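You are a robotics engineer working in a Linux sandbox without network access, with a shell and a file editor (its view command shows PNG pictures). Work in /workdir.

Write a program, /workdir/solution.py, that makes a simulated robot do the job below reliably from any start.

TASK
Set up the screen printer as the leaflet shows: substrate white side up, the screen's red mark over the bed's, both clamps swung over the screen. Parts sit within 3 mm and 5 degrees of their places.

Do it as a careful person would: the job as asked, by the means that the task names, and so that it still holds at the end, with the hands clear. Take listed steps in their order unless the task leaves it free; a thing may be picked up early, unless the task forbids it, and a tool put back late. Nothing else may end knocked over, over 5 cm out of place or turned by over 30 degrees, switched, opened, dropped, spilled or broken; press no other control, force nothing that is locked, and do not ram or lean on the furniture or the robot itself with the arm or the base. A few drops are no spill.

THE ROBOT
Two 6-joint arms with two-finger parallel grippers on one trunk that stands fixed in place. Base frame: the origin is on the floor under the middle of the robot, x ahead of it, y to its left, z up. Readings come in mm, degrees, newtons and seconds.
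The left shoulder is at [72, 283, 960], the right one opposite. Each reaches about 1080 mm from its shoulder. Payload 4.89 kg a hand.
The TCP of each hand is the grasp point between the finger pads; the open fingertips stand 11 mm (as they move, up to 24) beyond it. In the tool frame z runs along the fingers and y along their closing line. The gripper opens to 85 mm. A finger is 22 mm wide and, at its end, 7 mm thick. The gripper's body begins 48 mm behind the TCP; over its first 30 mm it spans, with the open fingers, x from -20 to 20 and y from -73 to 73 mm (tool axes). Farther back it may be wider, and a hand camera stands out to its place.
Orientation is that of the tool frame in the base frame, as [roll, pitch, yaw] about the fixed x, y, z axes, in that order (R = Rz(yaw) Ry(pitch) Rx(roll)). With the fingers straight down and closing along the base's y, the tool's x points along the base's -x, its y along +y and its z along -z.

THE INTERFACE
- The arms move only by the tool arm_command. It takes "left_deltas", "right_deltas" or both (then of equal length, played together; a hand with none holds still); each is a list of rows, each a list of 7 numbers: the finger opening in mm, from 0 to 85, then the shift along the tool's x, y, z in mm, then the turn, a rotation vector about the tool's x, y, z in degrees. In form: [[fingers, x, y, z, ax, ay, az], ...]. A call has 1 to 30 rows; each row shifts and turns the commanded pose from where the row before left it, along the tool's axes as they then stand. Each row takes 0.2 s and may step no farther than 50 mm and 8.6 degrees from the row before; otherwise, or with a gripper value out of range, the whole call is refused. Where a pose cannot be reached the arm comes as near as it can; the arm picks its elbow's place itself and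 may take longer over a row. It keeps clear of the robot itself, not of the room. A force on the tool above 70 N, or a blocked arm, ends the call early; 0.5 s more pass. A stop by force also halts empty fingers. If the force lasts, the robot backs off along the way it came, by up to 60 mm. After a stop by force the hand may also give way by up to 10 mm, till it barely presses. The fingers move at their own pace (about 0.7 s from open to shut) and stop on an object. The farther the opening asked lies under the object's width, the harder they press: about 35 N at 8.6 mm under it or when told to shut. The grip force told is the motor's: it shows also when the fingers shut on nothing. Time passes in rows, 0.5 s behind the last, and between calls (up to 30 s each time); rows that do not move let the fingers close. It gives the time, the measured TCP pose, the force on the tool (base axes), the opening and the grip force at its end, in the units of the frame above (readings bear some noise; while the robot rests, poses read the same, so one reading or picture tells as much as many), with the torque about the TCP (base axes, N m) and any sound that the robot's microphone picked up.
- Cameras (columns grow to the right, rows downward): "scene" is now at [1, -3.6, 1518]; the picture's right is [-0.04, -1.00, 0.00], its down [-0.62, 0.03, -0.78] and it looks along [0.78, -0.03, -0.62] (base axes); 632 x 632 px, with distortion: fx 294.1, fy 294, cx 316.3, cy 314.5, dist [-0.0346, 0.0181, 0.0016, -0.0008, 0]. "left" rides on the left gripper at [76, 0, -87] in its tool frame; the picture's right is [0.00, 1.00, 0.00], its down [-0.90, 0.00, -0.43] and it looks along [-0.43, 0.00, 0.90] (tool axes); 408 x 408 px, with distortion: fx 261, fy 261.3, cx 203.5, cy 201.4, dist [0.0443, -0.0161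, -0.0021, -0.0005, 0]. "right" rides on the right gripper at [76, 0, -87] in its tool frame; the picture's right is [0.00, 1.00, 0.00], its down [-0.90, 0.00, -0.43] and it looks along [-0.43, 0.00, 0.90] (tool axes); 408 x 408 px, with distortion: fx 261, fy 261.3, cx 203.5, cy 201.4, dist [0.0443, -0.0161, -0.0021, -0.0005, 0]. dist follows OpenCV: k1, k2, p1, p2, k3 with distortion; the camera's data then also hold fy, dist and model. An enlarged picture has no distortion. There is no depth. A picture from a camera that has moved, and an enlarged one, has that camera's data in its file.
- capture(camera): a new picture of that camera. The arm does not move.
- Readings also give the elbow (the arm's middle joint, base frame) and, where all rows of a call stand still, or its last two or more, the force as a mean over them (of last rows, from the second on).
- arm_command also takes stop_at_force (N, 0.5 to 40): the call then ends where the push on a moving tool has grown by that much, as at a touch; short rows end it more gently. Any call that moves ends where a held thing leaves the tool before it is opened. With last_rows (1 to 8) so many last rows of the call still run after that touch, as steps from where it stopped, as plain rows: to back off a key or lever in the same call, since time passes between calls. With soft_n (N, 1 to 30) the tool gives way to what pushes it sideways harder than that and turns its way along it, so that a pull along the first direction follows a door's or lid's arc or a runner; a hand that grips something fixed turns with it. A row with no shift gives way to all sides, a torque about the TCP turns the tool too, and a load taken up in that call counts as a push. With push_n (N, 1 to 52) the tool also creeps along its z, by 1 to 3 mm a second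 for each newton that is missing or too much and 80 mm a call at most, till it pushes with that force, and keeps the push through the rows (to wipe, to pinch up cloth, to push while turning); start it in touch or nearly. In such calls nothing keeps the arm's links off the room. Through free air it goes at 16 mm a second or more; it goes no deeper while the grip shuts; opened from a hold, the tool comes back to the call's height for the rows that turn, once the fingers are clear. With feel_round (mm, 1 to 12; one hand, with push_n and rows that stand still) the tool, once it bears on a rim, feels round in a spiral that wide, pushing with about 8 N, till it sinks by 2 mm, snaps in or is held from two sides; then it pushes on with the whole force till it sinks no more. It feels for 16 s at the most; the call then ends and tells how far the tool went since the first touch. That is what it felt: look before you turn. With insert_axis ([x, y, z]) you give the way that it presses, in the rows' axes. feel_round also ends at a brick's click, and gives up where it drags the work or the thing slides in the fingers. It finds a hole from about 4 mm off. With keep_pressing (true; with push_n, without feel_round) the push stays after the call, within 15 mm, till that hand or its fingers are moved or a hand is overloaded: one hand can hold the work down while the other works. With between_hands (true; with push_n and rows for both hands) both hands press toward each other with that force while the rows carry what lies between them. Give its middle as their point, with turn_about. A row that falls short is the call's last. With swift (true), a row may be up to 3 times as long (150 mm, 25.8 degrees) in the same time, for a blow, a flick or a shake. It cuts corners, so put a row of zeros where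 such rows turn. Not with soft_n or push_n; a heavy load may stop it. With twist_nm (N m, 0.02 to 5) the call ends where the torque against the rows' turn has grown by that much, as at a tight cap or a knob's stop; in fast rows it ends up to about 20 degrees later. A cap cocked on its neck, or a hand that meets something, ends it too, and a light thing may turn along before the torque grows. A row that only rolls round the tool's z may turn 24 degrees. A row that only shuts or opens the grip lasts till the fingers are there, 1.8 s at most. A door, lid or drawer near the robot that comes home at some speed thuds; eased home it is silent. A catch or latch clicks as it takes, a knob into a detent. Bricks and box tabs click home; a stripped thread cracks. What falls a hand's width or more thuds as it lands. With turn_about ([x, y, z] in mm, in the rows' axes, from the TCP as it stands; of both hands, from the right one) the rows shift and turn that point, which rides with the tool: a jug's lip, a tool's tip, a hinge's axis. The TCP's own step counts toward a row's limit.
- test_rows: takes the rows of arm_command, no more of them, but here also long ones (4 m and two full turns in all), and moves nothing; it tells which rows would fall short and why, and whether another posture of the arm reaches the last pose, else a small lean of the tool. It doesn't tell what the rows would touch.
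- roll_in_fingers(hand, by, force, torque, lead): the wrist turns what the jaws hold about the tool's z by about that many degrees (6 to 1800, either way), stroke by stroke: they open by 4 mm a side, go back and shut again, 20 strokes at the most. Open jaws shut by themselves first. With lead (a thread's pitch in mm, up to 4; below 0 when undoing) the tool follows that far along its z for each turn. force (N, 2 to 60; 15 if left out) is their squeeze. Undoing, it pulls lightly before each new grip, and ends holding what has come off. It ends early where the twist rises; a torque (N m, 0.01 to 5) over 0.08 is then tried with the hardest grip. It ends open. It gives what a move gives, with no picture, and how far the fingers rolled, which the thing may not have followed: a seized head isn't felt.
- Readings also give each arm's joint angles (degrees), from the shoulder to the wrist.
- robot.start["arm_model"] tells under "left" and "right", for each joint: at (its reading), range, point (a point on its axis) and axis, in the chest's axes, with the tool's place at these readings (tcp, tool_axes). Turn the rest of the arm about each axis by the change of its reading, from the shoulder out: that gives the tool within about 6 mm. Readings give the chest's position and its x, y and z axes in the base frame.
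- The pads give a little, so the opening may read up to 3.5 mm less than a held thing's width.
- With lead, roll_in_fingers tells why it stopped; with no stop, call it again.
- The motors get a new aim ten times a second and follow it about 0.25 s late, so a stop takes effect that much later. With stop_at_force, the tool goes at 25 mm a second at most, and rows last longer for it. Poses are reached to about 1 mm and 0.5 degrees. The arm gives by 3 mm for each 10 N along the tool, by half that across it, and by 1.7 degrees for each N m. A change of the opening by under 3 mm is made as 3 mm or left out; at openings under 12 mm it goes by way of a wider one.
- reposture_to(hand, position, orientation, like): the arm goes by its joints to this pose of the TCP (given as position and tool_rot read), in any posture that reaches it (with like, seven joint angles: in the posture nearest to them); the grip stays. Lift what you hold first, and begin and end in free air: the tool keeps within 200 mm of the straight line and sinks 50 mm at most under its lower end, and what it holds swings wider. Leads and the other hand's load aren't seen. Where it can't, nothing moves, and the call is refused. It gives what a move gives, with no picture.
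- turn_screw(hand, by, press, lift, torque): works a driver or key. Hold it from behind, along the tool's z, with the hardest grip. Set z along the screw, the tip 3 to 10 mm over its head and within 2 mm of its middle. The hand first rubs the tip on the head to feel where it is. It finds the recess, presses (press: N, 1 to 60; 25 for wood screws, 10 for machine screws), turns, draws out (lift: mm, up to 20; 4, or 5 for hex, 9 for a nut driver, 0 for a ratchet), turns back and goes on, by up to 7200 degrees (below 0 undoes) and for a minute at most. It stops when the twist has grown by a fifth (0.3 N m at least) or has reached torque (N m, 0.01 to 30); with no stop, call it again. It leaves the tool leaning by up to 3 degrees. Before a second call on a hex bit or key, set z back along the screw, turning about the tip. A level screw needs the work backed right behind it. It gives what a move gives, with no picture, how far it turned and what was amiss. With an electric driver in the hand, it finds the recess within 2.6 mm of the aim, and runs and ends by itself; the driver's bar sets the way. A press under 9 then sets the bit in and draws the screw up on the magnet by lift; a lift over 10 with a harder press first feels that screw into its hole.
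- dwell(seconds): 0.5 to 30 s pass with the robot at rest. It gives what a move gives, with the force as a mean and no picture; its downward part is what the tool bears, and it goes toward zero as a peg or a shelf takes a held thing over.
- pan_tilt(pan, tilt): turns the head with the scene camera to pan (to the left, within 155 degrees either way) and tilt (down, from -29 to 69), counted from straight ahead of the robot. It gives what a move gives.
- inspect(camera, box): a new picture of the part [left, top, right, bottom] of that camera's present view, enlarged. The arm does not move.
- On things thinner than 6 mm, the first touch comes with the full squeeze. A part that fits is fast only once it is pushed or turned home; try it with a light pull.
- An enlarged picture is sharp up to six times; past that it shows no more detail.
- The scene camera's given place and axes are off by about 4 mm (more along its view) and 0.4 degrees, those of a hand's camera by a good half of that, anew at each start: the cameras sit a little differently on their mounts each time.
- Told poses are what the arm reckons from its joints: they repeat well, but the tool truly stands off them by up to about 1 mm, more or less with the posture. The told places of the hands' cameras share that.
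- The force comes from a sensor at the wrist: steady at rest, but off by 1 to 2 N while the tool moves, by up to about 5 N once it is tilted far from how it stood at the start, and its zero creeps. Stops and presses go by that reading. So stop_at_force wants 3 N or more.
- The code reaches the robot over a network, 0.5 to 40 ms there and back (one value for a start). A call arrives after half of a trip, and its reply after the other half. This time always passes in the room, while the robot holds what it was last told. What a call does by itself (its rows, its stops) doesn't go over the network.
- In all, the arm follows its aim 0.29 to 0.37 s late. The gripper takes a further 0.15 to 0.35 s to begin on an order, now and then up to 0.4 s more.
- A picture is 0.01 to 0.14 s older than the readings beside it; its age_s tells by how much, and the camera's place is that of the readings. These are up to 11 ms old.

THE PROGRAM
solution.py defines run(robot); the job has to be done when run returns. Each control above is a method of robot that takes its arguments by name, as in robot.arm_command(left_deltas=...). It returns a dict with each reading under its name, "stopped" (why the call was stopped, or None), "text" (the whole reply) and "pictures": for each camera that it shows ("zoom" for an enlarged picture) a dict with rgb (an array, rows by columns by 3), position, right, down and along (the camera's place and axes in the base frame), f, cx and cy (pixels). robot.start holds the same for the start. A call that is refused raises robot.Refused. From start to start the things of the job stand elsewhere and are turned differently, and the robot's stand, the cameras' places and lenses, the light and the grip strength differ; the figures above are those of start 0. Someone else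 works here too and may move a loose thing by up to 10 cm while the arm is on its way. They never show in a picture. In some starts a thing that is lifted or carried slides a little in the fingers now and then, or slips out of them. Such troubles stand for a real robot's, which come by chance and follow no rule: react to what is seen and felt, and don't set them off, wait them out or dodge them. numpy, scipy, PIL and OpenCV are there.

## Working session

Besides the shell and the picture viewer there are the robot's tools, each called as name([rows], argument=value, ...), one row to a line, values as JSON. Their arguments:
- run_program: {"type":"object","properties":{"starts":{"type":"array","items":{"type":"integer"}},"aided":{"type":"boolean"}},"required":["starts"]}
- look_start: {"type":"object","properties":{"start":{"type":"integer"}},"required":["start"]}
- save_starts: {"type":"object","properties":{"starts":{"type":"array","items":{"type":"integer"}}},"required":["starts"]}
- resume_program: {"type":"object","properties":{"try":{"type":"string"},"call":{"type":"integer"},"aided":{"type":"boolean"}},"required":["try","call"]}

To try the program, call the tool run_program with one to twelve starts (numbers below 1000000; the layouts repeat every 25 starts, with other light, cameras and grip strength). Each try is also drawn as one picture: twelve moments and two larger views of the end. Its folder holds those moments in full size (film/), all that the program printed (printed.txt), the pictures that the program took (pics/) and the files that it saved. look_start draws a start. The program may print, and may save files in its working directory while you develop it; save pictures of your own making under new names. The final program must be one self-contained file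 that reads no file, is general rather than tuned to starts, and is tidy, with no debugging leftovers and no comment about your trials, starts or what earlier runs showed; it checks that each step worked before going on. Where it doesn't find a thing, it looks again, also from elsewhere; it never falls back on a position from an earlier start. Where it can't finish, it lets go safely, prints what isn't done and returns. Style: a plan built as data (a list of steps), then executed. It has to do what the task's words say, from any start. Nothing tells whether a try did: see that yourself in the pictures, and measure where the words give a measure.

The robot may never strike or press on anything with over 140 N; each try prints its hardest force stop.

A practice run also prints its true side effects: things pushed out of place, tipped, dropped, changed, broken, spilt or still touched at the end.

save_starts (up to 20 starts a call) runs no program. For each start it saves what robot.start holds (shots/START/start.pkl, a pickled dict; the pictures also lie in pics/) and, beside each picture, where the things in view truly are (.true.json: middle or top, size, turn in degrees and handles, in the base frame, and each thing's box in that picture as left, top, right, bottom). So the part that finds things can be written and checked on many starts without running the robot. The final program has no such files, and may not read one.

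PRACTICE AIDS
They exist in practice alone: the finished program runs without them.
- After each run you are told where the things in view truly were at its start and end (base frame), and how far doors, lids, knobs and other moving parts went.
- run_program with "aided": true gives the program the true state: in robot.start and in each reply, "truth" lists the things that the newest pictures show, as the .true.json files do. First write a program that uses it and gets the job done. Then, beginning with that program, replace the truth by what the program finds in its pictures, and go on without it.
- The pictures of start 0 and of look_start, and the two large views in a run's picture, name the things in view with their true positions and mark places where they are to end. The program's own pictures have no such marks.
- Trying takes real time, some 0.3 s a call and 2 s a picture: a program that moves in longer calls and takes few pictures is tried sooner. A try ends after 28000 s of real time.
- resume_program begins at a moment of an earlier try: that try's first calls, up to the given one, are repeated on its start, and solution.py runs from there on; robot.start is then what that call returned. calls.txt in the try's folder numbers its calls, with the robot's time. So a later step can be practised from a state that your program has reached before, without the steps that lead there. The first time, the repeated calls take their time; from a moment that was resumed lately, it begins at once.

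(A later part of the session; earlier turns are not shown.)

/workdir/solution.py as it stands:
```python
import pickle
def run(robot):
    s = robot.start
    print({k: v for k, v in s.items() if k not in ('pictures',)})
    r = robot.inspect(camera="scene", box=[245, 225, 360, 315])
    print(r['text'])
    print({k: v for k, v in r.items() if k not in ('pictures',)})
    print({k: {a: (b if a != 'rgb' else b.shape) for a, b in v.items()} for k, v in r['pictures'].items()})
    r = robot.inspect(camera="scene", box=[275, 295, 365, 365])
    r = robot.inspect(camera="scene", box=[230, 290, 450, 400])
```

```bash
cd /workdir; cat > dev/xlib.py <<'EOF'
import numpy as np, cv2, pickle
from scipy.spatial.transform import Rotation as Rot
def rz(a): return Rot.from_euler('z', a, degrees=True).as_matrix()
def ry(a): return Rot.from_euler('y', a, degrees=True).as_matrix()
DOWN = np.diag([-1., 1., -1.])
def tool(yaw=0, tilt=0): return rz(yaw) @ ry(-tilt) @ DOWN
class X:
    def __init__(s, robot):
        s.r = robot; s.last = robot.start; s.log = []
        s.op = {'left': 85., 'right': 85.}
    def pose(s, h):
        return np.array(s.last[h + '_position']), Rot.from_euler('xyz', s.last[h + '_tool_rot'], degrees=True).as_matrix()
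    def rows(s, h, p, R, op=None, step=45, astep=8):
        p0, R0 = s.pose(h); p = np.array(p, float)
        if op is not None: s.op[h] = op
        rv = Rot.from_matrix(R0.T @ R).as_rotvec(degrees=True)
        n = int(max(1, np.ceil(np.linalg.norm(p - p0) / step), np.ceil(np.linalg.norm(rv) / astep)))
        out = []
        for i in range(n):
            Ri = R0 @ Rot.from_rotvec(rv * i / n, degrees=True).as_matrix()
            out.append([s.op[h]] + list(Ri.T @ (p - p0) / n) + list(rv / n))
        return [[float(v) for v in r] for r in out]
    def go(s, h, p, R, op=None, step=45, still=1, **kw):
        rows = s.rows(h, p, R, op, step) + [[float(s.op[h])] + [0.] * 6] * still
        while rows:
            s.last = s.r.arm_command(**{h + '_deltas': rows[:30]}, **kw); rows = rows[30:]
            if s.last['stopped']: break
        p1, R1 = s.pose(h)
        print('go', h, np.round(p, 1), 'err', np.round(p1 - p, 1), np.round(Rot.from_matrix(R1 @ R.T).as_rotvec(degrees=True), 2), 'F', s.last[h + '_wrist_force'], 'op', s.last[h + '_opening'], s.last[h + '_gripper_force'], s.last['stopped'], list(s.last.get('pictures', {})), s.last[h + '_joint angles'], 't', s.last['clock'])
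        return s.last
    def zoom(s, cam, box, tag=''):
        r = s.r.inspect(camera=cam, box=[int(b) for b in box])
        s.log.append(dict(tag=tag, cam=cam, pic=r['pictures']['zoom'], read={k: v for k, v in s.last.items() if k != 'pictures'}))
    def cap(s, cam, tag=''):
        r = s.r.capture(camera=cam)
        s.log.append(dict(tag=tag, cam=cam, pic=r['pictures'][cam], read={k: v for k, v in s.last.items() if k != 'pictures'}))
        return r['pictures'][cam]
    def zoom_at(s, cam, P, half, tag=''):
        p, R = s.pose(cam)
        q = R.T @ (np.array(P) - p) - [76, 0, -87]
        z = q @ [-0.4305, 0, 0.9026]; u = 203.5 + 261 * q[1] / z; v = 201.4 + 261 * (q @ [-0.9026, 0, -0.4305]) / z
        hw = min(203, max(34, 261 * half / z))
        u = np.clip(u, hw, 408 - hw); v = np.clip(v, hw, 408 - hw)
        s.zoom(cam, [u - hw, v - hw, u + hw, v + hw], tag)
    def save(s): pickle.dump(s.log, open('log.pkl', 'wb'))
EOF
cat > dev/e1.py <<'EOF'
def run(robot):
    x = X(robot)
    B = np.array([735., 100, 752])
    x.go('right', [500, -450, 1050], tool(0))
    r = x.go('left', B + [76, 0, 150], tool(0)); print(r['text'])
    x.cap('left')
    x.zoom_at('left', B + [0, 0, 0], 140)
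    x.go('left', B + [0, 0, 150], tool(0))
    x.zoom_at('left', B + [0, 0, 0], 140)
    x.zoom_at('left', B + [60, 60, 0], 60)
    x.zoom_at('left', B + [60, -60, 0], 60)
    x.zoom_at('left', B + [-40, 60, 0], 60)
    x.zoom_at('left', B + [-40, -60, 0], 60)
    x.go('left', B + [0, 0, 150], tool(-90))
    x.zoom_at('left', B + [0, 0, 0], 140)
    x.go('left', B + [0, 0, 150], tool(90))
    x.zoom_at('left', B + [0, 0, 0], 140)
    x.go('left', [783, 355, 880], tool(0))
    x.zoom_at('left', [783, 355, 747], 100)
    x.go('left', [612, 279, 830], tool(0))
    x.zoom_at('left', [612, 279, 751], 20)
    x.go('left', [612+76, 279, 830], tool(0))
    x.zoom_at('left', [612, 279, 751], 20)
    x.go('left', [500, 450, 1050], tool(0))
    for P, h in [([812, -99, 746], 55), ([597, 37, 745], 40), ([706, -191, 756], 55), ([606, -182, 758], 40)]:
        x.go('right', np.array([P[0], P[1], 870]), tool(0))
        x.zoom_at('right', P, h)
    x.go('right', [700, 50, 1000], tool(0, 30))
    x.cap('right')
    for b in ([100,60,200,160],[200,60,300,160],[100,140,200,240],[200,140,300,240]):
        x.zoom('right', b)
    print(robot.test_rows(right_deltas=x.rows('right', [1000, -50, 760], tool(0), step=400))['text'])
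    x.save()
EOF
cat dev/xlib.py dev/e1.py > solution.py
```

```text
(no output)
```

run_program(starts=[6])

```text
start 6: the program ran to its end; ended at 36 s after 36 calls; force stops 0; side effects: none; picture: runs/004_start6/film.png
truly, at the start (base frame, mm): vacuum nest middle [812.0, -99.0, 746.0], turned 167.0 degrees; blank substrate middle [597.0, 37.0, 745.0], turned -177.0 degrees; spacer middle [612.0, 279.0, 751.0], turned -20.0 degrees; spacer middle [633.0, 112.0, 751.0], turned -53.0 degrees; spacer middle [618.0, -37.0, 751.0], turned 131.0 degrees; spacer middle [573.0, -86.0, 751.0], turned 69.0 degrees; printing screen middle [783.0, 355.0, 747.0], turned -80.0 degrees; squeegee middle [706.0, -191.0, 756.0], turned 85.0 degrees; paste pot middle [606.0, -182.0, 758.0], turned 90.0 degrees; left swing clamp middle [726.0, 192.0, 803.0], turned to 0.0 degrees (shut 0.0, open 90.0); red probe middle [599.0, -284.0, 749.0], turned 0.0 degrees; red probe middle [599.0, -326.0, 749.0], turned 0.0 degrees; right swing clamp middle [726.0, 8.0, 803.0], turned to 0.0 degrees (shut 0.0, open 90.0); red probe middle [599.0, -368.0, 749.0], turned 0.0 degrees; probe board middle [780.0, -331.0, 751.0], turned 0.0 degrees; red probe middle [599.0, -410.0, 749.0], turned 0.0 degrees
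truly, at the end (base frame, mm): vacuum nest middle [812.0, -99.0, 746.0], turned 167.0 degrees; blank substrate middle [597.0, 37.0, 745.0], turned -177.0 degrees; spacer middle [612.0, 279.0, 751.0], turned -20.0 degrees; spacer middle [633.0, 112.0, 751.0], turned -53.0 degrees; spacer middle [618.0, -37.0, 751.0], turned 131.0 degrees; spacer middle [573.0, -86.0, 751.0], turned 69.0 degrees; printing screen middle [783.0, 355.0, 747.0], turned -80.0 degrees; squeegee middle [706.0, -191.0, 756.0], turned 85.0 degrees; paste pot middle [606.0, -182.0, 758.0], turned 90.0 degrees; right swing clamp middle [726.0, 8.0, 803.0], turned to 0.0 degrees (shut 0.0, open 90.0); left swing clamp middle [726.0, 192.0, 803.0], turned to 0.0 degrees (shut 0.0, open 90.0); screen printer leaflet middle [1015.0, 45.0, 873.0], turned -77.0 degrees; red probe middle [599.0, -284.0, 749.0], turned 0.0 degrees
truly, parts that move: left swing clamp turns from 0 (shut) to 90 (open) degrees: 0 at the start, 0 to 0 on the way, 0 at the end; right swing clamp turns from 0 (shut) to 90 (open) degrees: 0 at the start, 0 to 0 on the way, 0 at the end
lbow: [373.0, 337.0, 1235.8]
right_position: [500.2, -449.5, 1050.1]
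right_tool_rot: [180.0, 0.0, -179.9]
right_wrist_force: [0.3, 0.0, -0.3]
right_moment: [0.02, 0.01, -0.03]
right_opening: 85.3
right_gripper_force: 0.1
right_joint angles: [-21.5, -8.3, 0.0, 111.3, 103.0, 90.0, -21.6]
right_elbow: [4.9, -391.2, 1380.9]
left joints allow a turn about the tool's z of: [180.0, -160.0]
chest position: [-0.0, -0.1, 960.0]
chest axes: [[1.0, -0.0001, 0.0], [0.0001, 1.0, 0.0], [0.0, 0.0, 1.0]]
head pan, tilt: [7.4, 55.8]
go left [735. 100. 902.] err [0.  0.7 0.3] [-0.   0.1  0.1] F [0.4, 0.0, -0.2] op 85.3 0.1 None [] [15.0, 39.5, 0.0, 72.0, 111.4, 89.9, 15.1] t 6.2
go left [735. 100. 902.] err [0.3 0.3 0.4] [0.1 0.1 0. ] F [-0.1, 0.2, -0.9] op 85.3 0.0 None [] [15.0, 39.6, 0.0, 71.8, 111.3, 90.1, -75.0] t 9.7
go left [735. 100. 902.] err [ 0.4 -0.2  0.7] [-0.2 -0.3 -0.2] F [-0.2, -0.3, -1.1] op 85.3 0.1 None [] [15.0, 39.3, 0.0, 72.3, 112.0, 89.9, 104.8] t 15.2
go left [783 355 880] err [-0.3  0.6 -0.3] [-0.   0.2 -0. ] F [-0.1, -0.9, -0.1] op 85.3 0.1 None [] [-5.5, 38.1, 0.0, 78.0, 115.9, 90.0, -5.6] t 18.5
go left [612 279 830] err [ 0.2 -0.9 -0.3] [ 0.1 -0.1  0. ] F [-0.4, -0.6, -0.8] op 85.3 0.1 None [] [0.9, 24.3, 0.0, 110.3, 134.7, 90.1, 0.9] t 20.4
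go left [688 279 830] err [-0.5 -0.2 -0.1] [ 0.1  0.1 -0. ] F [0.0, -0.3, -0.4] op 85.3 0.0 None [] [0.7, 32.1, 0.0, 97.2, 129.2, 90.1, 0.7] t 21.7
go left [ 500  450 1050] err [-1.   0.7 -0.8] [-0.2  0.1  0. ] F [-0.5, -0.7, -1.5] op 85.3 0.0 None [] [-21.8, -8.4, 0.0, 111.5, 103.0, 89.8, -21.8] t 24.2
go right [812 -99 870] err [0.2 0.1 0. ] [0.  0.  0.1] F [-0.2, -0.2, -0.6] op 85.3 0.1 None [] [13.7, 51.3, 0.0, 55.6, 106.9, 90.0, 13.6] t 27.6
go right [597  37 870] err [0.3 0.3 0.1] [ 0.  -0.1  0.1] F [-0.1, -0.6, -0.4] op 85.3 0.0 None [] [29.5, 36.1, 0.0, 83.1, 119.3, 90.0, 29.4] t 29.7
go right [ 706 -191  870] err [-0.6 -1.1 -0.1] [ 0.  -0.  -0.4] F [0.1, 0.0, -0.3] op 85.3 0.1 None [] [8.2, 33.6, 0.0, 87.4, 121.0, 90.0, 8.6] t 31.8
go right [ 606 -182  870] err [-0.5  0.4  0.3] [0.  0.  0.1] F [-0.3, -0.1, -0.3] op 85.3 0.1 None [] [10.6, 23.4, 0.0, 104.0, 127.4, 90.0, 10.5] t 33.4
go right [ 700   50 1000] err [0.7 0.5 0.2] [-0.09  0.3  -0.25] F [0.7, 0.2, 0.1] op 85.3 0.1 None [] [31.1, 33.7, 0.0, 78.3, 138.0, 105.0, 27.9] t 35.6
right hand would fall short: row 4 (row 4: joint 3 at its end (1 is at the shoulder); short by 100.0 mm and 8.0 degrees; no clear posture reaches the last pose from here)
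```

```bash
cd /workdir; ls runs; ls runs/004*/ runs/004*/pics | grep -v json; cat runs/004*/printed.txt
```

```text
002_start0
003_start1
004_start6
runs/004_start6/:
calls.txt
film
film.png
log.pkl
pics
printed.txt
solution.py

runs/004_start6/pics:
000_left.png
000_right.png
000_scene.png
003_left.png
004_zoom.png
007_zoom.png
008_zoom.png
009_zoom.png
010_zoom.png
011_zoom.png
013_zoom.png
016_zoom.png
018_zoom.png
021_zoom.png
023_zoom.png
027_zoom.png
029_zoom.png
031_zoom.png
034_zoom.png
036_right.png
037_zoom.png
038_zoom.png
039_zoom.png
040_zoom.png
go right [ 500 -450 1050] err [0.3 0.3 0. ] [0.  0.  0.1] F [-0.1, -0.2, -0.1] op 85.3 0.0 None [] [-21.6, -8.3, 0.0, 111.4, 103.1, 89.9, -21.6] t 2.3
go left [811. 100. 902.] err [-0.1  0.2 -0.2] [ 0.1 -0.2  0.1] F [-0.2, -0.1, -0.5] op 85.3 0.0 None [] [13.7, 49.6, 0.0, 54.0, 103.7, 90.2, 13.8] t 4.9
clock: 4.9
left_position: [810.9, 100.2, 901.8]
left_tool_rot: [179.9, 0.2, -179.9]
left_wrist_force: [-0.2, -0.1, -0.5]
left_moment: [0.03, -0.01, 0.0]
left_opening: 85.3
left_gripper_force: 0.0
left_joint angles: [13.7, 49.6, 0.0, 54.0, 103.7, 90.2, 13.8]
left_elbow: [373.0, 337.0, 1235.8]
right_position: [500.2, -449.5, 1050.1]
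right_tool_rot: [180.0, 0.0, -179.9]
right_wrist_force: [0.3, 0.0, -0.3]
right_moment: [0.02, 0.01, -0.03]
right_opening: 85.3
right_gripper_force: 0.1
right_joint angles: [-21.5, -8.3, 0.0, 111.3, 103.0, 90.0, -21.6]
right_elbow: [4.9, -391.2, 1380.9]
left joints allow a turn about the tool's z of: [180.0, -160.0]
chest position: [-0.0, -0.1, 960.0]
chest axes: [[1.0, -0.0001, 0.0], [0.0001, 1.0, 0.0], [0.0, 0.0, 1.0]]
head pan, tilt: [7.4, 55.8]
go left [735. 100. 902.] err [0.  0.7 0.3] [-0.   0.1  0.1] F [0.4, 0.0, -0.2] op 85.3 0.1 None [] [15.0, 39.5, 0.0, 72.0, 111.4, 89.9, 15.1] t 6.2
go left [735. 100. 902.] err [0.3 0.3 0.4] [0.1 0.1 0. ] F [-0.1, 0.2, -0.9] op 85.3 0.0 None [] [15.0, 39.6, 0.0, 71.8, 111.3, 90.1, -75.0] t 9.7
go left [735. 100. 902.] err [ 0.4 -0.2  0.7] [-0.2 -0.3 -0.2] F [-0.2, -0.3, -1.1] op 85.3 0.1 None [] [15.0, 39.3, 0.0, 72.3, 112.0, 89.9, 104.8] t 15.2
go left [783 355 880] err [-0.3  0.6 -0.3] [-0.   0.2 -0. ] F [-0.1, -0.9, -0.1] op 85.3 0.1 None [] [-5.5, 38.1, 0.0, 78.0, 115.9, 90.0, -5.6] t 18.5
go left [612 279 830] err [ 0.2 -0.9 -0.3] [ 0.1 -0.1  0. ] F [-0.4, -0.6, -0.8] op 85.3 0.1 None [] [0.9, 24.3, 0.0, 110.3, 134.7, 90.1, 0.9] t 20.4
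go left [688 279 830] err [-0.5 -0.2 -0.1] [ 0.1  0.1 -0. ] F [0.0, -0.3, -0.4] op 85.3 0.0 None [] [0.7, 32.1, 0.0, 97.2, 129.2, 90.1, 0.7] t 21.7
go left [ 500  450 1050] err [-1.   0.7 -0.8] [-0.2  0.1  0. ] F [-0.5, -0.7, -1.5] op 85.3 0.0 None [] [-21.8, -8.4, 0.0, 111.5, 103.0, 89.8, -21.8] t 24.2
go right [812 -99 870] err [0.2 0.1 0. ] [0.  0.  0.1] F [-0.2, -0.2, -0.6] op 85.3 0.1 None [] [13.7, 51.3, 0.0, 55.6, 106.9, 90.0, 13.6] t 27.6
go right [597  37 870] err [0.3 0.3 0.1] [ 0.  -0.1  0.1] F [-0.1, -0.6, -0.4] op 85.3 0.0 None [] [29.5, 36.1, 0.0, 83.1, 119.3, 90.0, 29.4] t 29.7
go right [ 706 -191  870] err [-0.6 -1.1 -0.1] [ 0.  -0.  -0.4] F [0.1, 0.0, -0.3] op 85.3 0.1 None [] [8.2, 33.6, 0.0, 87.4, 121.0, 90.0, 8.6] t 31.8
go right [ 606 -182  870] err [-0.5  0.4  0.3] [0.  0.  0.1] F [-0.3, -0.1, -0.3] op 85.3 0.1 None [] [10.6, 23.4, 0.0, 104.0, 127.4, 90.0, 10.5] t 33.4
go right [ 700   50 1000] err [0.7 0.5 0.2] [-0.09  0.3  -0.25] F [0.7, 0.2, 0.1] op 85.3 0.1 None [] [31.1, 33.7, 0.0, 78.3, 138.0, 105.0, 27.9] t 35.6
right hand would fall short: row 4 (row 4: joint 3 at its end (1 is at the shoulder); short by 100.0 mm and 8.0 degrees; no clear posture reaches the last pose from here)
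```

```bash
cd /workdir; cat > dev/mont.py <<'EOF'
import sys, cv2, numpy as np
def mont(files, out, cols=3, size=None):
    ims=[cv2.imread(f) if isinstance(f,str) else f for f in files]
    size=size or max(i.shape[0] for i in ims)
    o=[]
    for f,i in zip(files,ims):
        i=cv2.resize(i,(size,size),interpolation=cv2.INTER_CUBIC if i.shape[0]<size else cv2.INTER_AREA)
        if isinstance(f,str): cv2.putText(i,f.split('/')[-1][:-4],(3,12),0,0.4,(0,255,255),1)
        o.append(i)
    while len(o)%cols: o.append(np.zeros_like(o[0]))
    cv2.imwrite(out,np.vstack([np.hstack(o[i:i+cols]) for i in range(0,len(o),cols)]))
if __name__=='__main__':
    mont(sys.argv[4:],sys.argv[1],int(sys.argv[2]),int(sys.argv[3]))
EOF
P=runs/004_start6/pics; python3 dev/mont.py dev/m.png 3 600 $P/003_left.png $P/004_zoom.png $P/007_zoom.png $P/008_zoom.png $P/009_zoom.png $P/010_zoom.png;  python3 dev/mont.py dev/m2.png 3 600 $P/013_zoom.png $P/016_zoom.png $P/018_zoom.png $P/021_zoom.png $P/023_zoom.png $P/027_zoom.png; python3 dev/mont.py dev/m3.png 3 600 $P/029_zoom.png $P/031_zoom.png $P/034_zoom.png $P/036_right.png $P/037_zoom.png $P/038_zoom.png
```

```text
(no output)
```

View /workdir/dev/m.png

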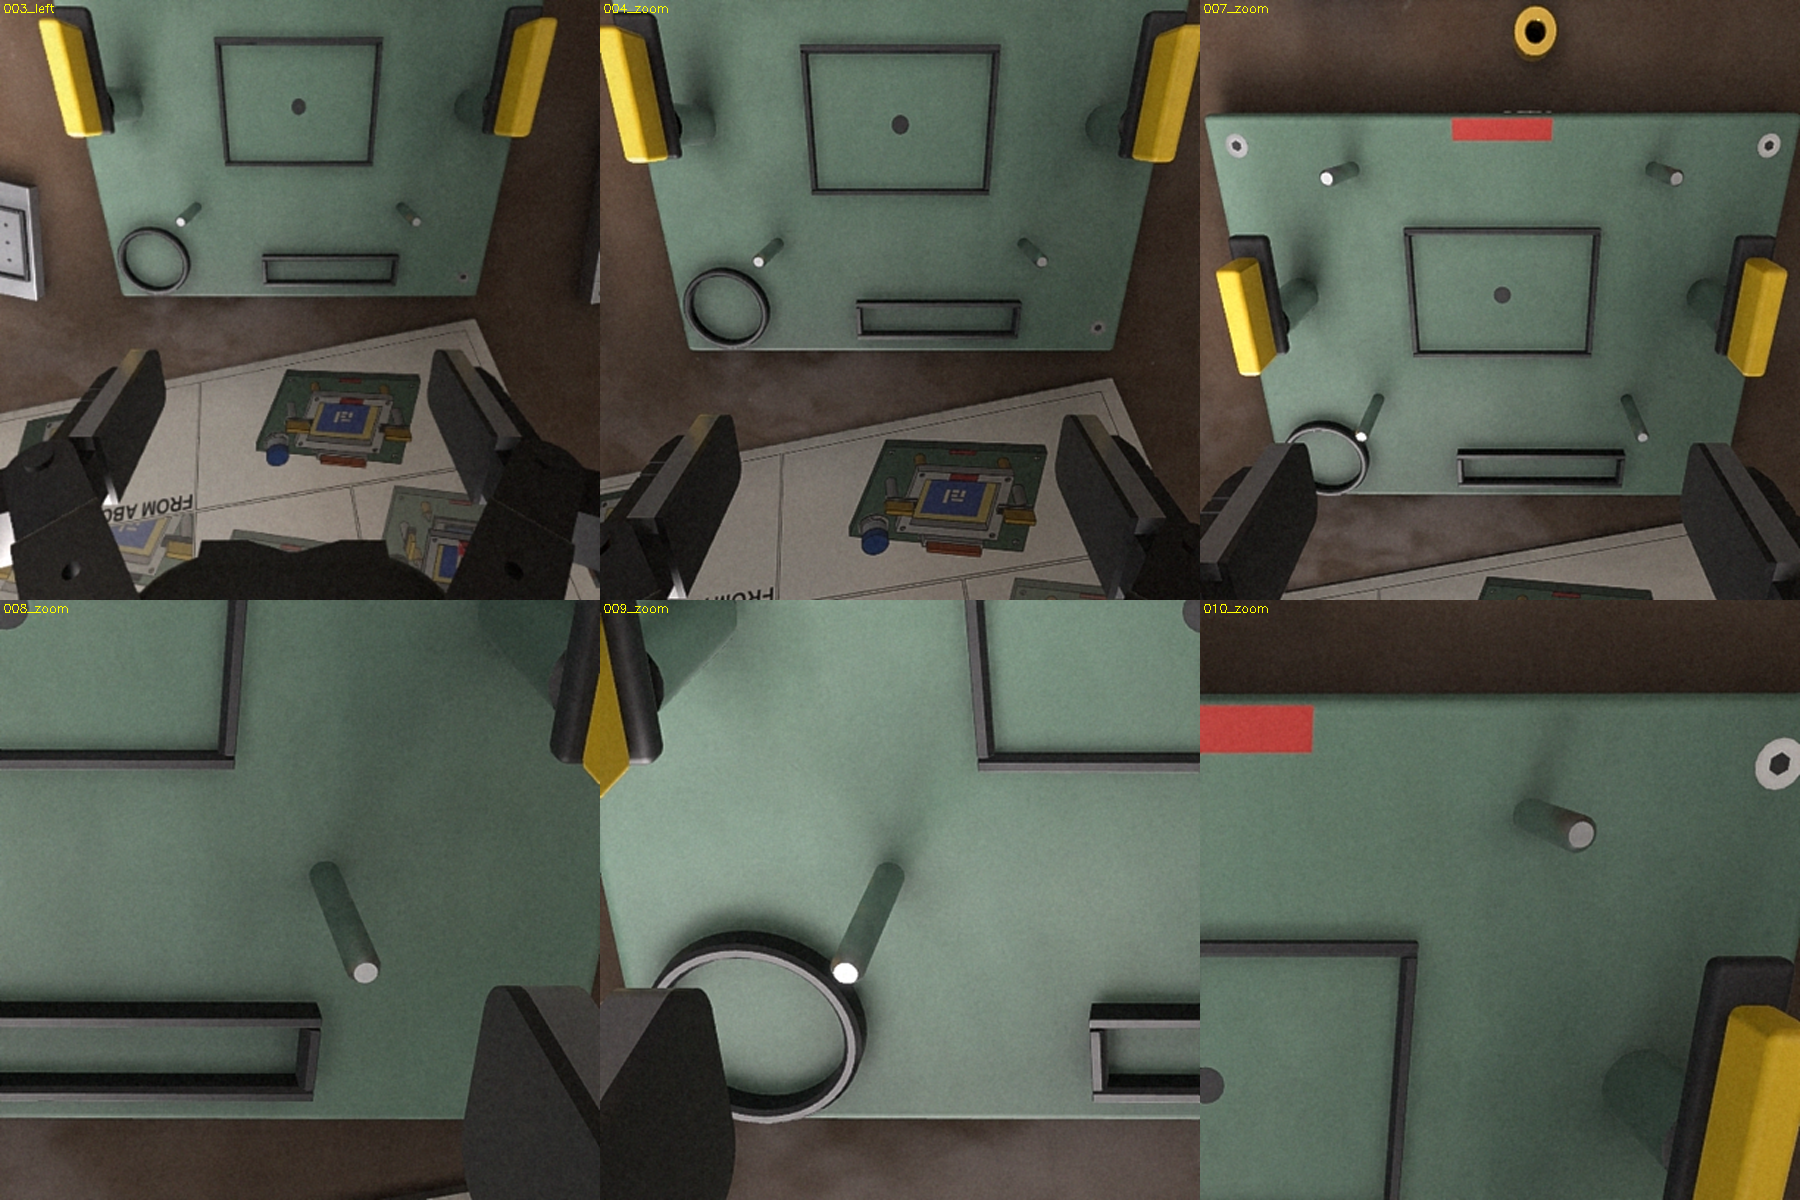

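View /workdir/dev/m2.png

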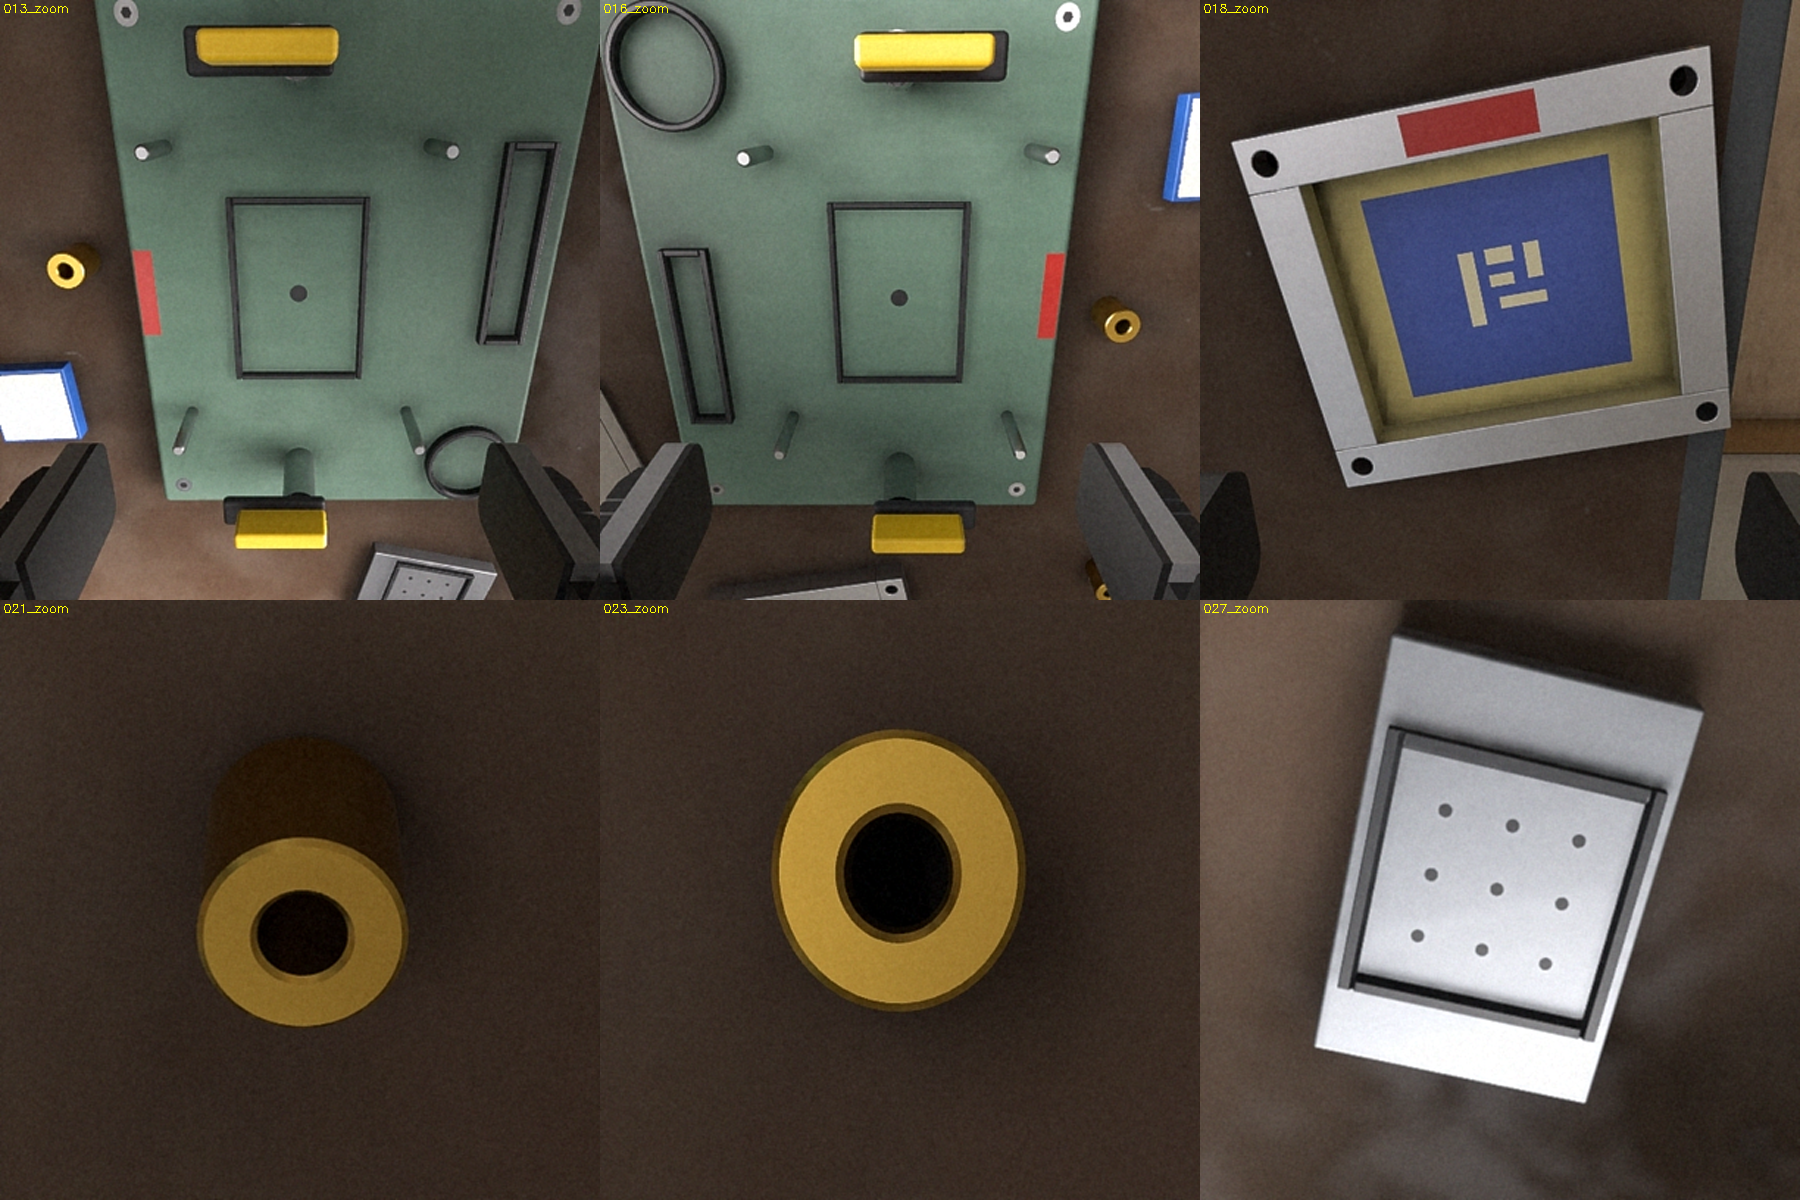

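View /workdir/dev/m3.png

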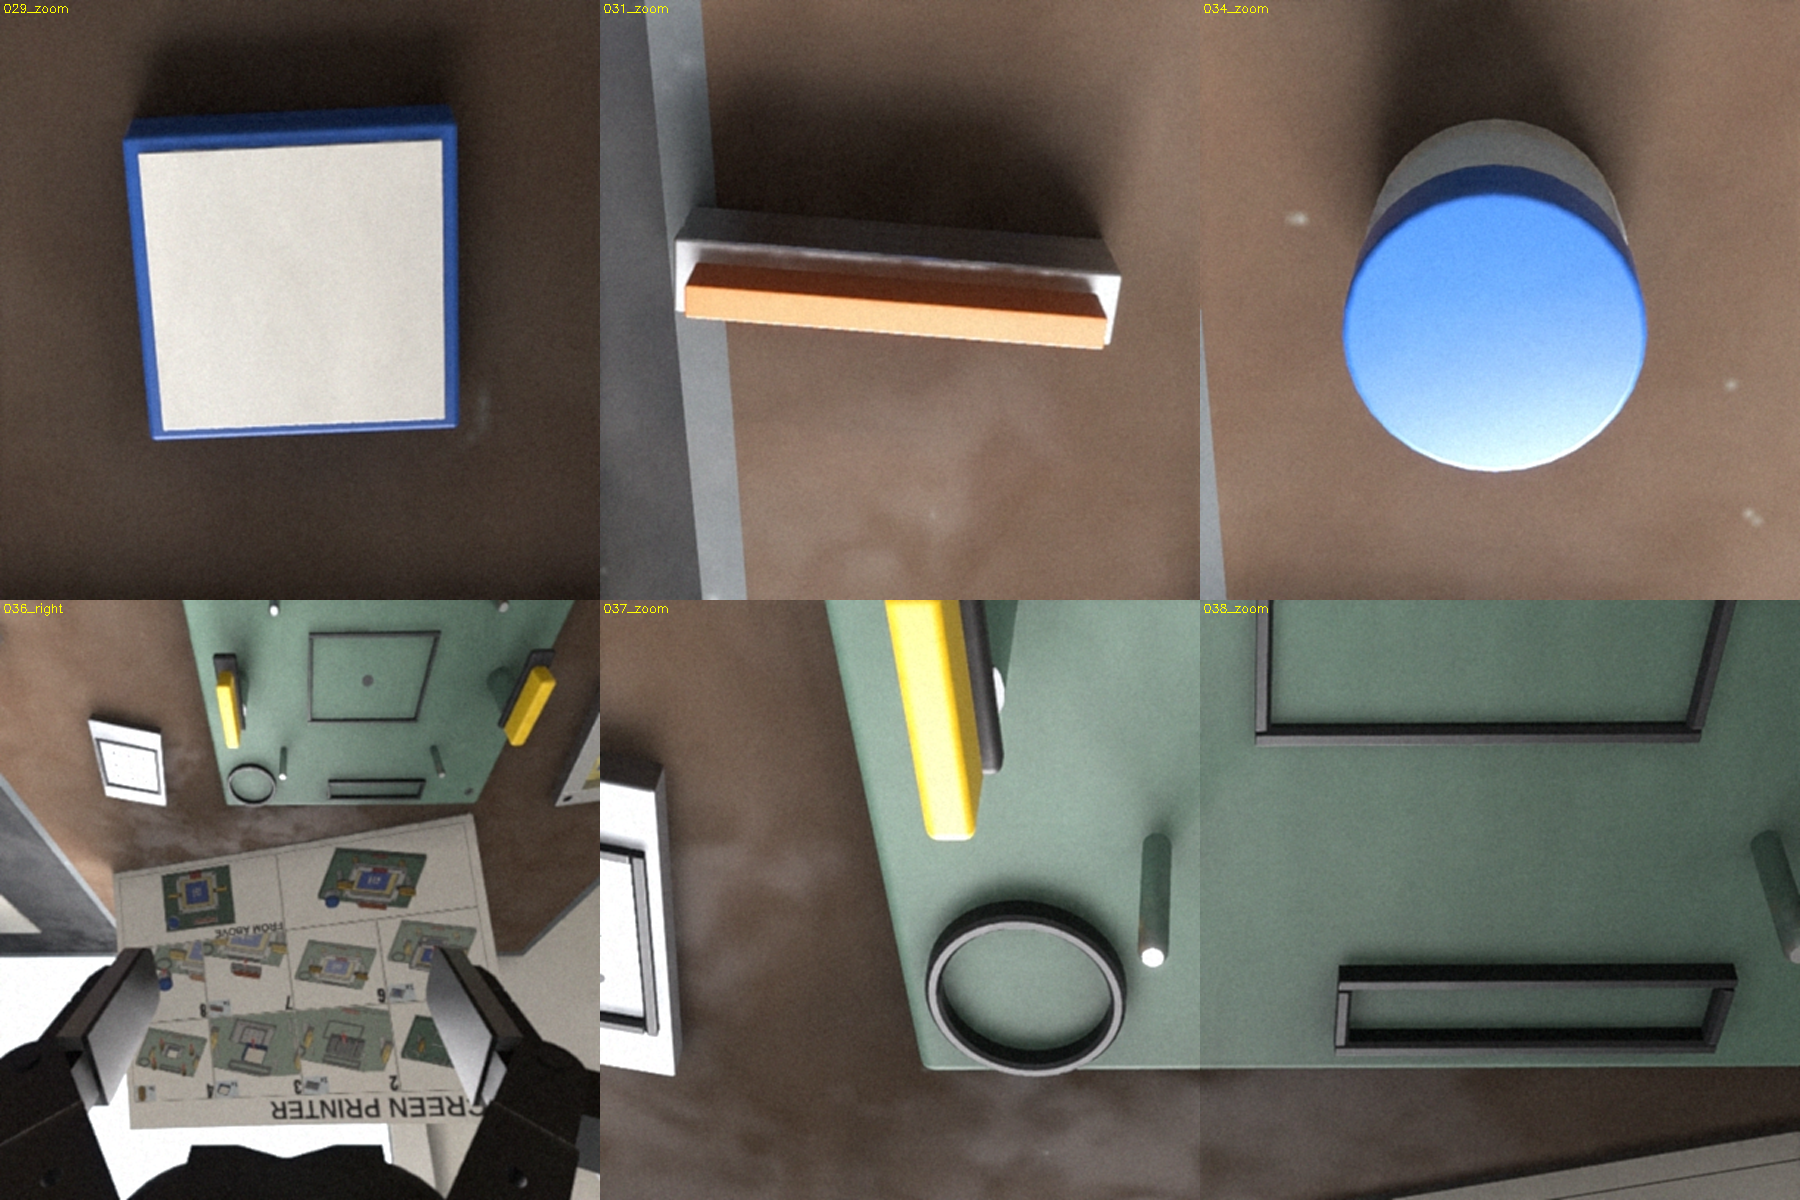

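```bash
cd /workdir; cat > dev/mounts.py <<'EOF'
import pickle, numpy as np, cv2
from scipy.spatial.transform import Rotation as Rot
np.set_printoptions(precision=2,suppress=True,linewidth=200)
def mount(st,h,p):
    R=Rot.from_euler('xyz',st[h+'_tool_rot'],degrees=True).as_matrix(); t=np.array(st[h+'_position'])
    C=np.array([p['right'],p['down'],p['along']]).T
    M=R.T@C
    N=np.array([[0,1,0],[-.9026,0,-.4305],[-.4305,0,.9026]]).T
    return R.T@(p['position']-t), Rot.from_matrix(M@N.T).as_rotvec(degrees=True)
ims=[]
for s in range(12):
    st=pickle.load(open(f'shots/{s}/start.pkl','rb'))
    print(s,[mount(st,h,st['pictures'][h]) for h in ('left','right')], [st['pictures']['left'][k] for k in ('f','fy','cx','cy','dist')])
    for h in ('left','right'):
        ims.append(cv2.resize(st['pictures'][h]['rgb'][230:290,85:145,::-1],(150,150),interpolation=cv2.INTER_NEAREST))
cv2.imwrite('dev/m.png',np.vstack([np.hstack(ims[0::2]),np.hstack(ims[1::2])]))
log=pickle.load(open('runs/004_start6/log.pkl','rb'))
for i,l in enumerate(log):
    print(i,l['cam'],mount(l['read'],l['cam'],l['pic']),l['pic']['f'],l['pic']['cx'],l['pic']['cy'],l['pic']['rgb'].shape)
EOF
python3 dev/mounts.py
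```

```text
0 [(array([ 76.1,  -0.3, -85.5]), array([ 0.04, -0.  , -0.02])), (array([ 76.9,   1. , -87.4]), array([0.03, 0.03, 0.01]))] [261.0, 261.3, 203.5, 201.4, array([ 0.04, -0.02, -0.  , -0.  ,  0.  ])]
1 [(array([ 75.7,   0.3, -86. ]), array([-0.01,  0.02, -0.04])), (array([ 74.45,  -0.33, -87.53]), array([-0.01,  0.05, -0.05]))] [261.0, 261.3, 203.5, 201.4, array([ 0.04, -0.02, -0.  , -0.  ,  0.  ])]
2 [(array([ 76.  ,   0.17, -86.1 ]), array([0.05, 0.01, 0.  ])), (array([ 74.8,   1.2, -87.5]), array([0.  , 0.01, 0.07]))] [261.0, 261.3, 203.5, 201.4, array([ 0.04, -0.02, -0.  , -0.  ,  0.  ])]
3 [(array([ 75.9,   0.6, -86. ]), array([ 0.03,  0.06, -0.08])), (array([ 74.6 ,  -0.23, -87.4 ]), array([ 0.02,  0.08, -0.16]))] [261.0, 261.3, 203.5, 201.4, array([ 0.04, -0.02, -0.  , -0.  ,  0.  ])]
4 [(array([ 75.3 ,   0.07, -85.8 ]), array([-0. , -0. ,  0.1])), (array([ 75.6,  -1.3, -87.2]), array([-0.06, -0.05,  0.16]))] [261.0, 261.3, 203.5, 201.4, array([ 0.04, -0.02, -0.  , -0.  ,  0.  ])]
5 [(array([ 75.8 ,  -0.58, -85.5 ]), array([0.04, 0.11, 0.09])), (array([ 77.4 ,   0.76, -87.4 ]), array([0.06, 0.05, 0.07]))] [261.0, 261.3, 203.5, 201.4, array([ 0.04, -0.02, -0.  , -0.  ,  0.  ])]
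6 [(array([ 76.2 ,   0.33, -85.93]), array([-0.04, -0.14,  0.03])), (array([ 75.  ,   0.93, -87.3 ]), array([-0.01, -0.09,  0.06]))] [261.0, 261.3, 203.5, 201.4, array([ 0.04, -0.02, -0.  , -0.  ,  0.  ])]
7 [(array([ 75.1 ,  -0.03, -86.  ]), array([-0.05,  0.01, -0.1 ])), (array([ 75.5,  -1.1, -87.1]), array([-0.06, -0.04,  0.01]))] [261.0, 261.3, 203.5, 201.4, array([ 0.04, -0.02, -0.  , -0.  ,  0.  ])]
8 [(array([ 74.9 ,  -0.13, -85.9 ]), array([0.04, 0.09, 0.07])), (array([ 76.4,  -1.2, -87.4]), array([0.01, 0.04, 0.09]))] [261.0, 261.3, 203.5, 201.4, array([ 0.04, -0.02, -0.  , -0.  ,  0.  ])]
9 [(array([ 76.1,  -0.3, -86.1]), array([-0.06,  0.03, -0.04])), (array([ 76.95,   0.1 , -87.47]), array([-0.1 , -0.04,  0.03]))] [261.0, 261.3, 203.5, 201.4, array([ 0.04, -0.02, -0.  , -0.  ,  0.  ])]
10 [(array([ 75.1,  -0.2, -85.9]), array([-0.02,  0.04, -0.01])), (array([ 75.65,  -1.33, -87.23]), array([-0.02,  0.11,  0.01]))] [261.0, 261.3, 203.5, 201.4, array([ 0.04, -0.02, -0.  , -0.  ,  0.  ])]
11 [(array([ 76.2,   0.2, -85.7]), array([0.01, 0.03, 0.05])), (array([ 74.9,   1.2, -87.4]), array([-0.  , -0.01,  0.1 ]))] [261.0, 261.3, 203.5, 201.4, array([ 0.04, -0.02, -0.  , -0.  ,  0.  ])]
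0 left (array([ 76.1 ,   0.18, -86.07]), array([-0.06, -0.02,  0.  ])) 261.0 203.5 201.4 (408, 408, 3)
1 left (array([ 76.1 ,   0.38, -86.07]), array([-0.06, -0.02, -0.  ])) 315.6 204.9 238.3 (408, 408, 3)
2 left (array([ 75.85,   0.03, -85.97]), array([ 0.01, -0.02,  0.01])) 364.7 205.7 251.0 (408, 408, 3)
3 left (array([ 75.85,   0.03, -85.97]), array([ 0.01, -0.01,  0.01])) 932.4 5.3 134.0 (408, 408, 3)
4 left (array([ 75.85,   0.03, -86.07]), array([ 0.01, -0.01,  0.01])) 928.5 412.0 136.2 (408, 408, 3)
5 left (array([ 75.85,   0.03, -86.17]), array([ 0.01, -0.01,  0.01])) 784.8 4.4 438.5 (408, 408, 3)
6 left (array([ 75.75,   0.03, -86.17]), array([ 0.01, -0.01,  0.01])) 791.9 412.3 440.6 (408, 408, 3)
7 left (array([ 75.85,  -0.35, -86.07]), array([-0.07,  0.04,  0.1 ])) 364.7 204.4 251.0 (408, 408, 3)
8 left (array([ 75.51,   0.59, -86.24]), array([ 0.11, -0.05,  0.04])) 365.7 202.4 251.2 (408, 408, 3)
9 left (array([ 76.  ,   0.2 , -86.04]), array([-0.05, -0.02,  0.09])) 477.4 205.6 255.0 (408, 408, 3)
10 left (array([ 76.05,   0.15, -86.23]), array([-0.04, -0.02,  0.01])) 1567.9 200.8 230.3 (408, 408, 3)
11 left (array([ 76.35,   0.25, -86.27]), array([-0.02, -0.13,  0.03])) 1531.9 206.4 920.1 (408, 408, 3)
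12 right (array([ 75.2 ,   1.03, -87.1 ]), array([ 0.01, -0.09,  0.02])) 830.3 205.3 288.3 (408, 408, 3)
13 right (array([ 75.15,   0.93, -87.53]), array([ 0.  , -0.02,  0.06])) 1139.5 208.3 322.6 (408, 408, 3)
14 right (array([ 75.11,   1.18, -87.6 ]), array([-0.03, -0.07,  0.06])) 797.5 202.3 268.3 (408, 408, 3)
15 right (array([ 74.9 ,   0.93, -87.2 ]), array([-0.02, -0.1 ,  0.08])) 1077.8 207.9 291.6 (408, 408, 3)
16 right (array([ 74.91,   0.67, -87.05]), array([-0.02, -0.1 ,  0.07])) 261.0 203.5 201.4 (408, 408, 3)
17 right (array([ 74.88,   0.57, -86.92]), array([-0.03, -0.11,  0.07])) 1073.4 422.0 574.3 (408, 408, 3)
18 right (array([ 74.88,   0.57, -86.92]), array([-0.04, -0.1 ,  0.07])) 1071.7 14.3 573.7 (408, 408, 3)
19 right (array([ 74.88,   0.57, -86.92]), array([-0.04, -0.11,  0.07])) 1069.1 421.4 250.0 (408, 408, 3)
20 right (array([ 74.88,   0.57, -86.92]), array([-0.04, -0.11,  0.07])) 1069.1 14.5 250.0 (408, 408, 3)
```

View /workdir/dev/m.png

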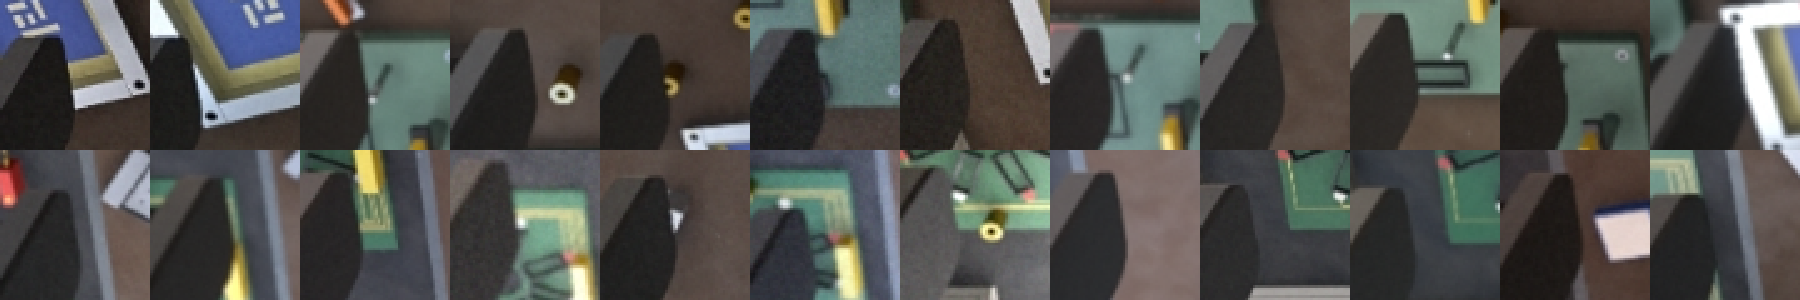

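```bash
cd /workdir; cat > dev/ba.py <<'EOF'
import pickle, numpy as np, cv2
from scipy.spatial.transform import Rotation as Rot
from scipy.optimize import least_squares
np.set_printoptions(precision=2,suppress=True,linewidth=200)
log=pickle.load(open('runs/004_start6/log.pkl','rb'))
def cam(p,c):
    C=np.array([p['right'],p['down'],p['along']]).T
    C=Rot.from_matrix(C).as_matrix()
    return p['position']+C@c[:3], C@Rot.from_rotvec(c[3:6],degrees=True).as_matrix()
def proj(p,c,P):
    t,C=cam(p,c); q=(np.atleast_2d(P)-t)@C
    return q[:,:2]/q[:,2:]*p['f']+[p['cx'],p['cy']]
# features: NL NR FL FR pins, dot, screws sNL sNR sFL
obs={1:{'FR':(160,261),'FL':(442,261),'dot':(300,124),'sFL':(497,327)},
2:{'NR':(126,178),'NL':(477,177),'FR':(162,436),'FL':(443,437),'dot':(302,295),'sNR':(36,146),'sNL':(569,145)},
3:{'FL':(366,372)},4:{'FR':(246,372)},5:{'NL':(381,234)},
7:{'NL':(141,152),'FL':(452,151),'NR':(178,450),'FR':(419,451),'dot':(298,293),'sNL':(126,13),'sFL':(568,11),'sNR':(184,484)},
8:{'FR':(143,158),'NR':(452,156),'FL':(179,455),'NL':(420,455),'dot':(299,297),'sNR':(467,17),'sNL':(416,490)}}
O=[]
for i,d in obs.items():
    g=log[i]['pic']['rgb'].astype(float)
    for k,uv in d.items():
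        uv=(np.array(uv)+.5)*.68-.5
        r=int(log[i]['pic']['f']/230*(2.4 if k[0] in 'NF' else 4.6))+2
        for it in range(3):
            u,v=np.round(uv).astype(int); w=g[max(v-r,0):v+r+1,u-r:u+r+1]
            w=w[...,0] if k!='dot' else -w[...,1]
            yy,xx=np.mgrid[max(v-r,0):v+r+1,u-r:u+r+1]
            lo=np.median(np.r_[w[0],w[-1],w[:,0],w[:,-1]]); hi=np.percentile(w,92)
            m=np.clip((w-(lo+.35*(hi-lo)))/(.3*(hi-lo)),0,1)
            uv=np.array([(m*xx).sum(),(m*yy).sum()])/m.sum()
        O.append((i,k,uv))
names=['NL','NR','FL','FR','dot','sNL','sNR','sFL']
P0=np.array([[681,162,790],[681,38,790],[789,162,790],[789,38,790],[735,100,752],[665,200,752],[665,0,752],[840,200,752.]])
def res(x):
    c=x[:6];P=x[6:].reshape(-1,3)
    return np.r_[np.concatenate([(proj(log[i]['pic'],c,P[names.index(k)])[0]-uv)*230/log[i]['pic']['f'] for i,k,uv in O]),c[:3]/2*.15,c[3:]/.25*.15]
r=least_squares(res,np.r_[np.zeros(6),P0.ravel()],loss='soft_l1',f_scale=.3)
print(r.x[:6]);P=r.x[6:].reshape(-1,3)
for n,p in zip(names,P):print(n,p,p-P[4])
for (i,k,uv),e in zip(O,r.fun[:-6].reshape(-1,2)):print(i,k,e,end='; ')
np.save('dev/c6.npy',r.x[:6])
c=r.x[:6]
def ortho(p,c,ctr,z,half,s,yaw=0):
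    g=np.arange(-half,half,s); a,b=np.meshgrid(-g,-g,indexing='ij')
    ca,sa=np.cos(np.radians(yaw)),np.sin(np.radians(yaw))
    W=np.stack([ctr[0]+ca*a-sa*b,ctr[1]+sa*a+ca*b,a*0+z],-1)
    uv=proj(p,c,W.reshape(-1,3)).reshape(len(g),len(g),2).astype('f4')
    im=cv2.remap(p['rgb'],uv[...,0],uv[...,1],cv2.INTER_CUBIC)[...,::-1].copy()
    return im
def grid(im,half,s,step=10):
    for v in range(-int(half//step)*step,int(half),step):
        k=int(round((half-v)/s))
        o=im.copy();cv2.line(o,(k,0),(k,len(im)),(255,255,0),1);cv2.line(o,(0,k),(len(im),k),(255,255,0),1)
        im=cv2.addWeighted(im,.8,o,.2,0)
        cv2.putText(im,str(v),(k-8,10),0,.33,(0,255,255),1);cv2.putText(im,str(v),(0,k+3),0,.33,(0,255,255),1)
    return im
if __name__=='__main__':
    z=P[4,2]
    cv2.imwrite('dev/m.png',np.hstack([grid(ortho(log[2]['pic'],c,P[4],z,125,.28),125,.28),grid(ortho(log[7]['pic'],c,P[4],z,125,.28),125,.28)]))
EOF
python3 dev/ba.py
```

```text
[ 1.44  0.9   0.82 -0.05 -0.1   0.02]
NL [680.87 163.   788.22] [-53.81  61.65  35.5 ]
NR [680.97  39.24 787.4 ] [-53.72 -62.1   34.68]
FL [788.55 163.08 788.3 ] [53.87 61.73 35.59]
FR [788.68  39.38 787.81] [ 53.99 -61.97  35.1 ]
dot [734.69 101.35 752.72] [0. 0. 0.]
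sNL [671.67 209.07 753.43] [-63.01 107.72   0.71]
sNR [672.12  -6.44 753.78] [ -62.56 -107.78    1.06]
sFL [833.69 208.64 755.34] [ 99.01 107.29   2.62]
1 FR [-0.05  0.02]; 1 FL [-0.01 -0.03]; 1 dot [ 0.08 -0.01]; 1 sFL [-0.    0.05]; 2 NR [ 0.07 -0.12]; 2 NL [ 0.14 -0.02]; 2 FR [ 0.2  -0.01]; 2 FL [0.13 0.12]; 2 dot [ 0.04 -0.07]; 2 sNR [-0.57  0.18]; 2 sNL [ 0.05 -0.07]; 3 FL [-0.05 -0.19]; 4 FR [-0.02 -0.19]; 5 NL [-0.1  -0.14]; 7 NL [0.12 0.08]; 7 FL [0.03 0.05]; 7 NR [-0.07  0.16]; 7 FR [0.18 0.18]; 7 dot [0.07 0.11]; 7 sNL [0.04 0.05]; 7 sFL [-0.03 -0.01]; 7 sNR [-0.24 -2.81]; 8 FR [0.03 0.01]; 8 NR [-0.19 -0.  ]; 8 FL [-0.05 -0.  ]; 8 NL [-0.06  0.1 ]; 8 dot [-0.01 -0.03]; 8 sNR [-0.02  0.05]; 8 sNL [-0.05  0.02]; 
```

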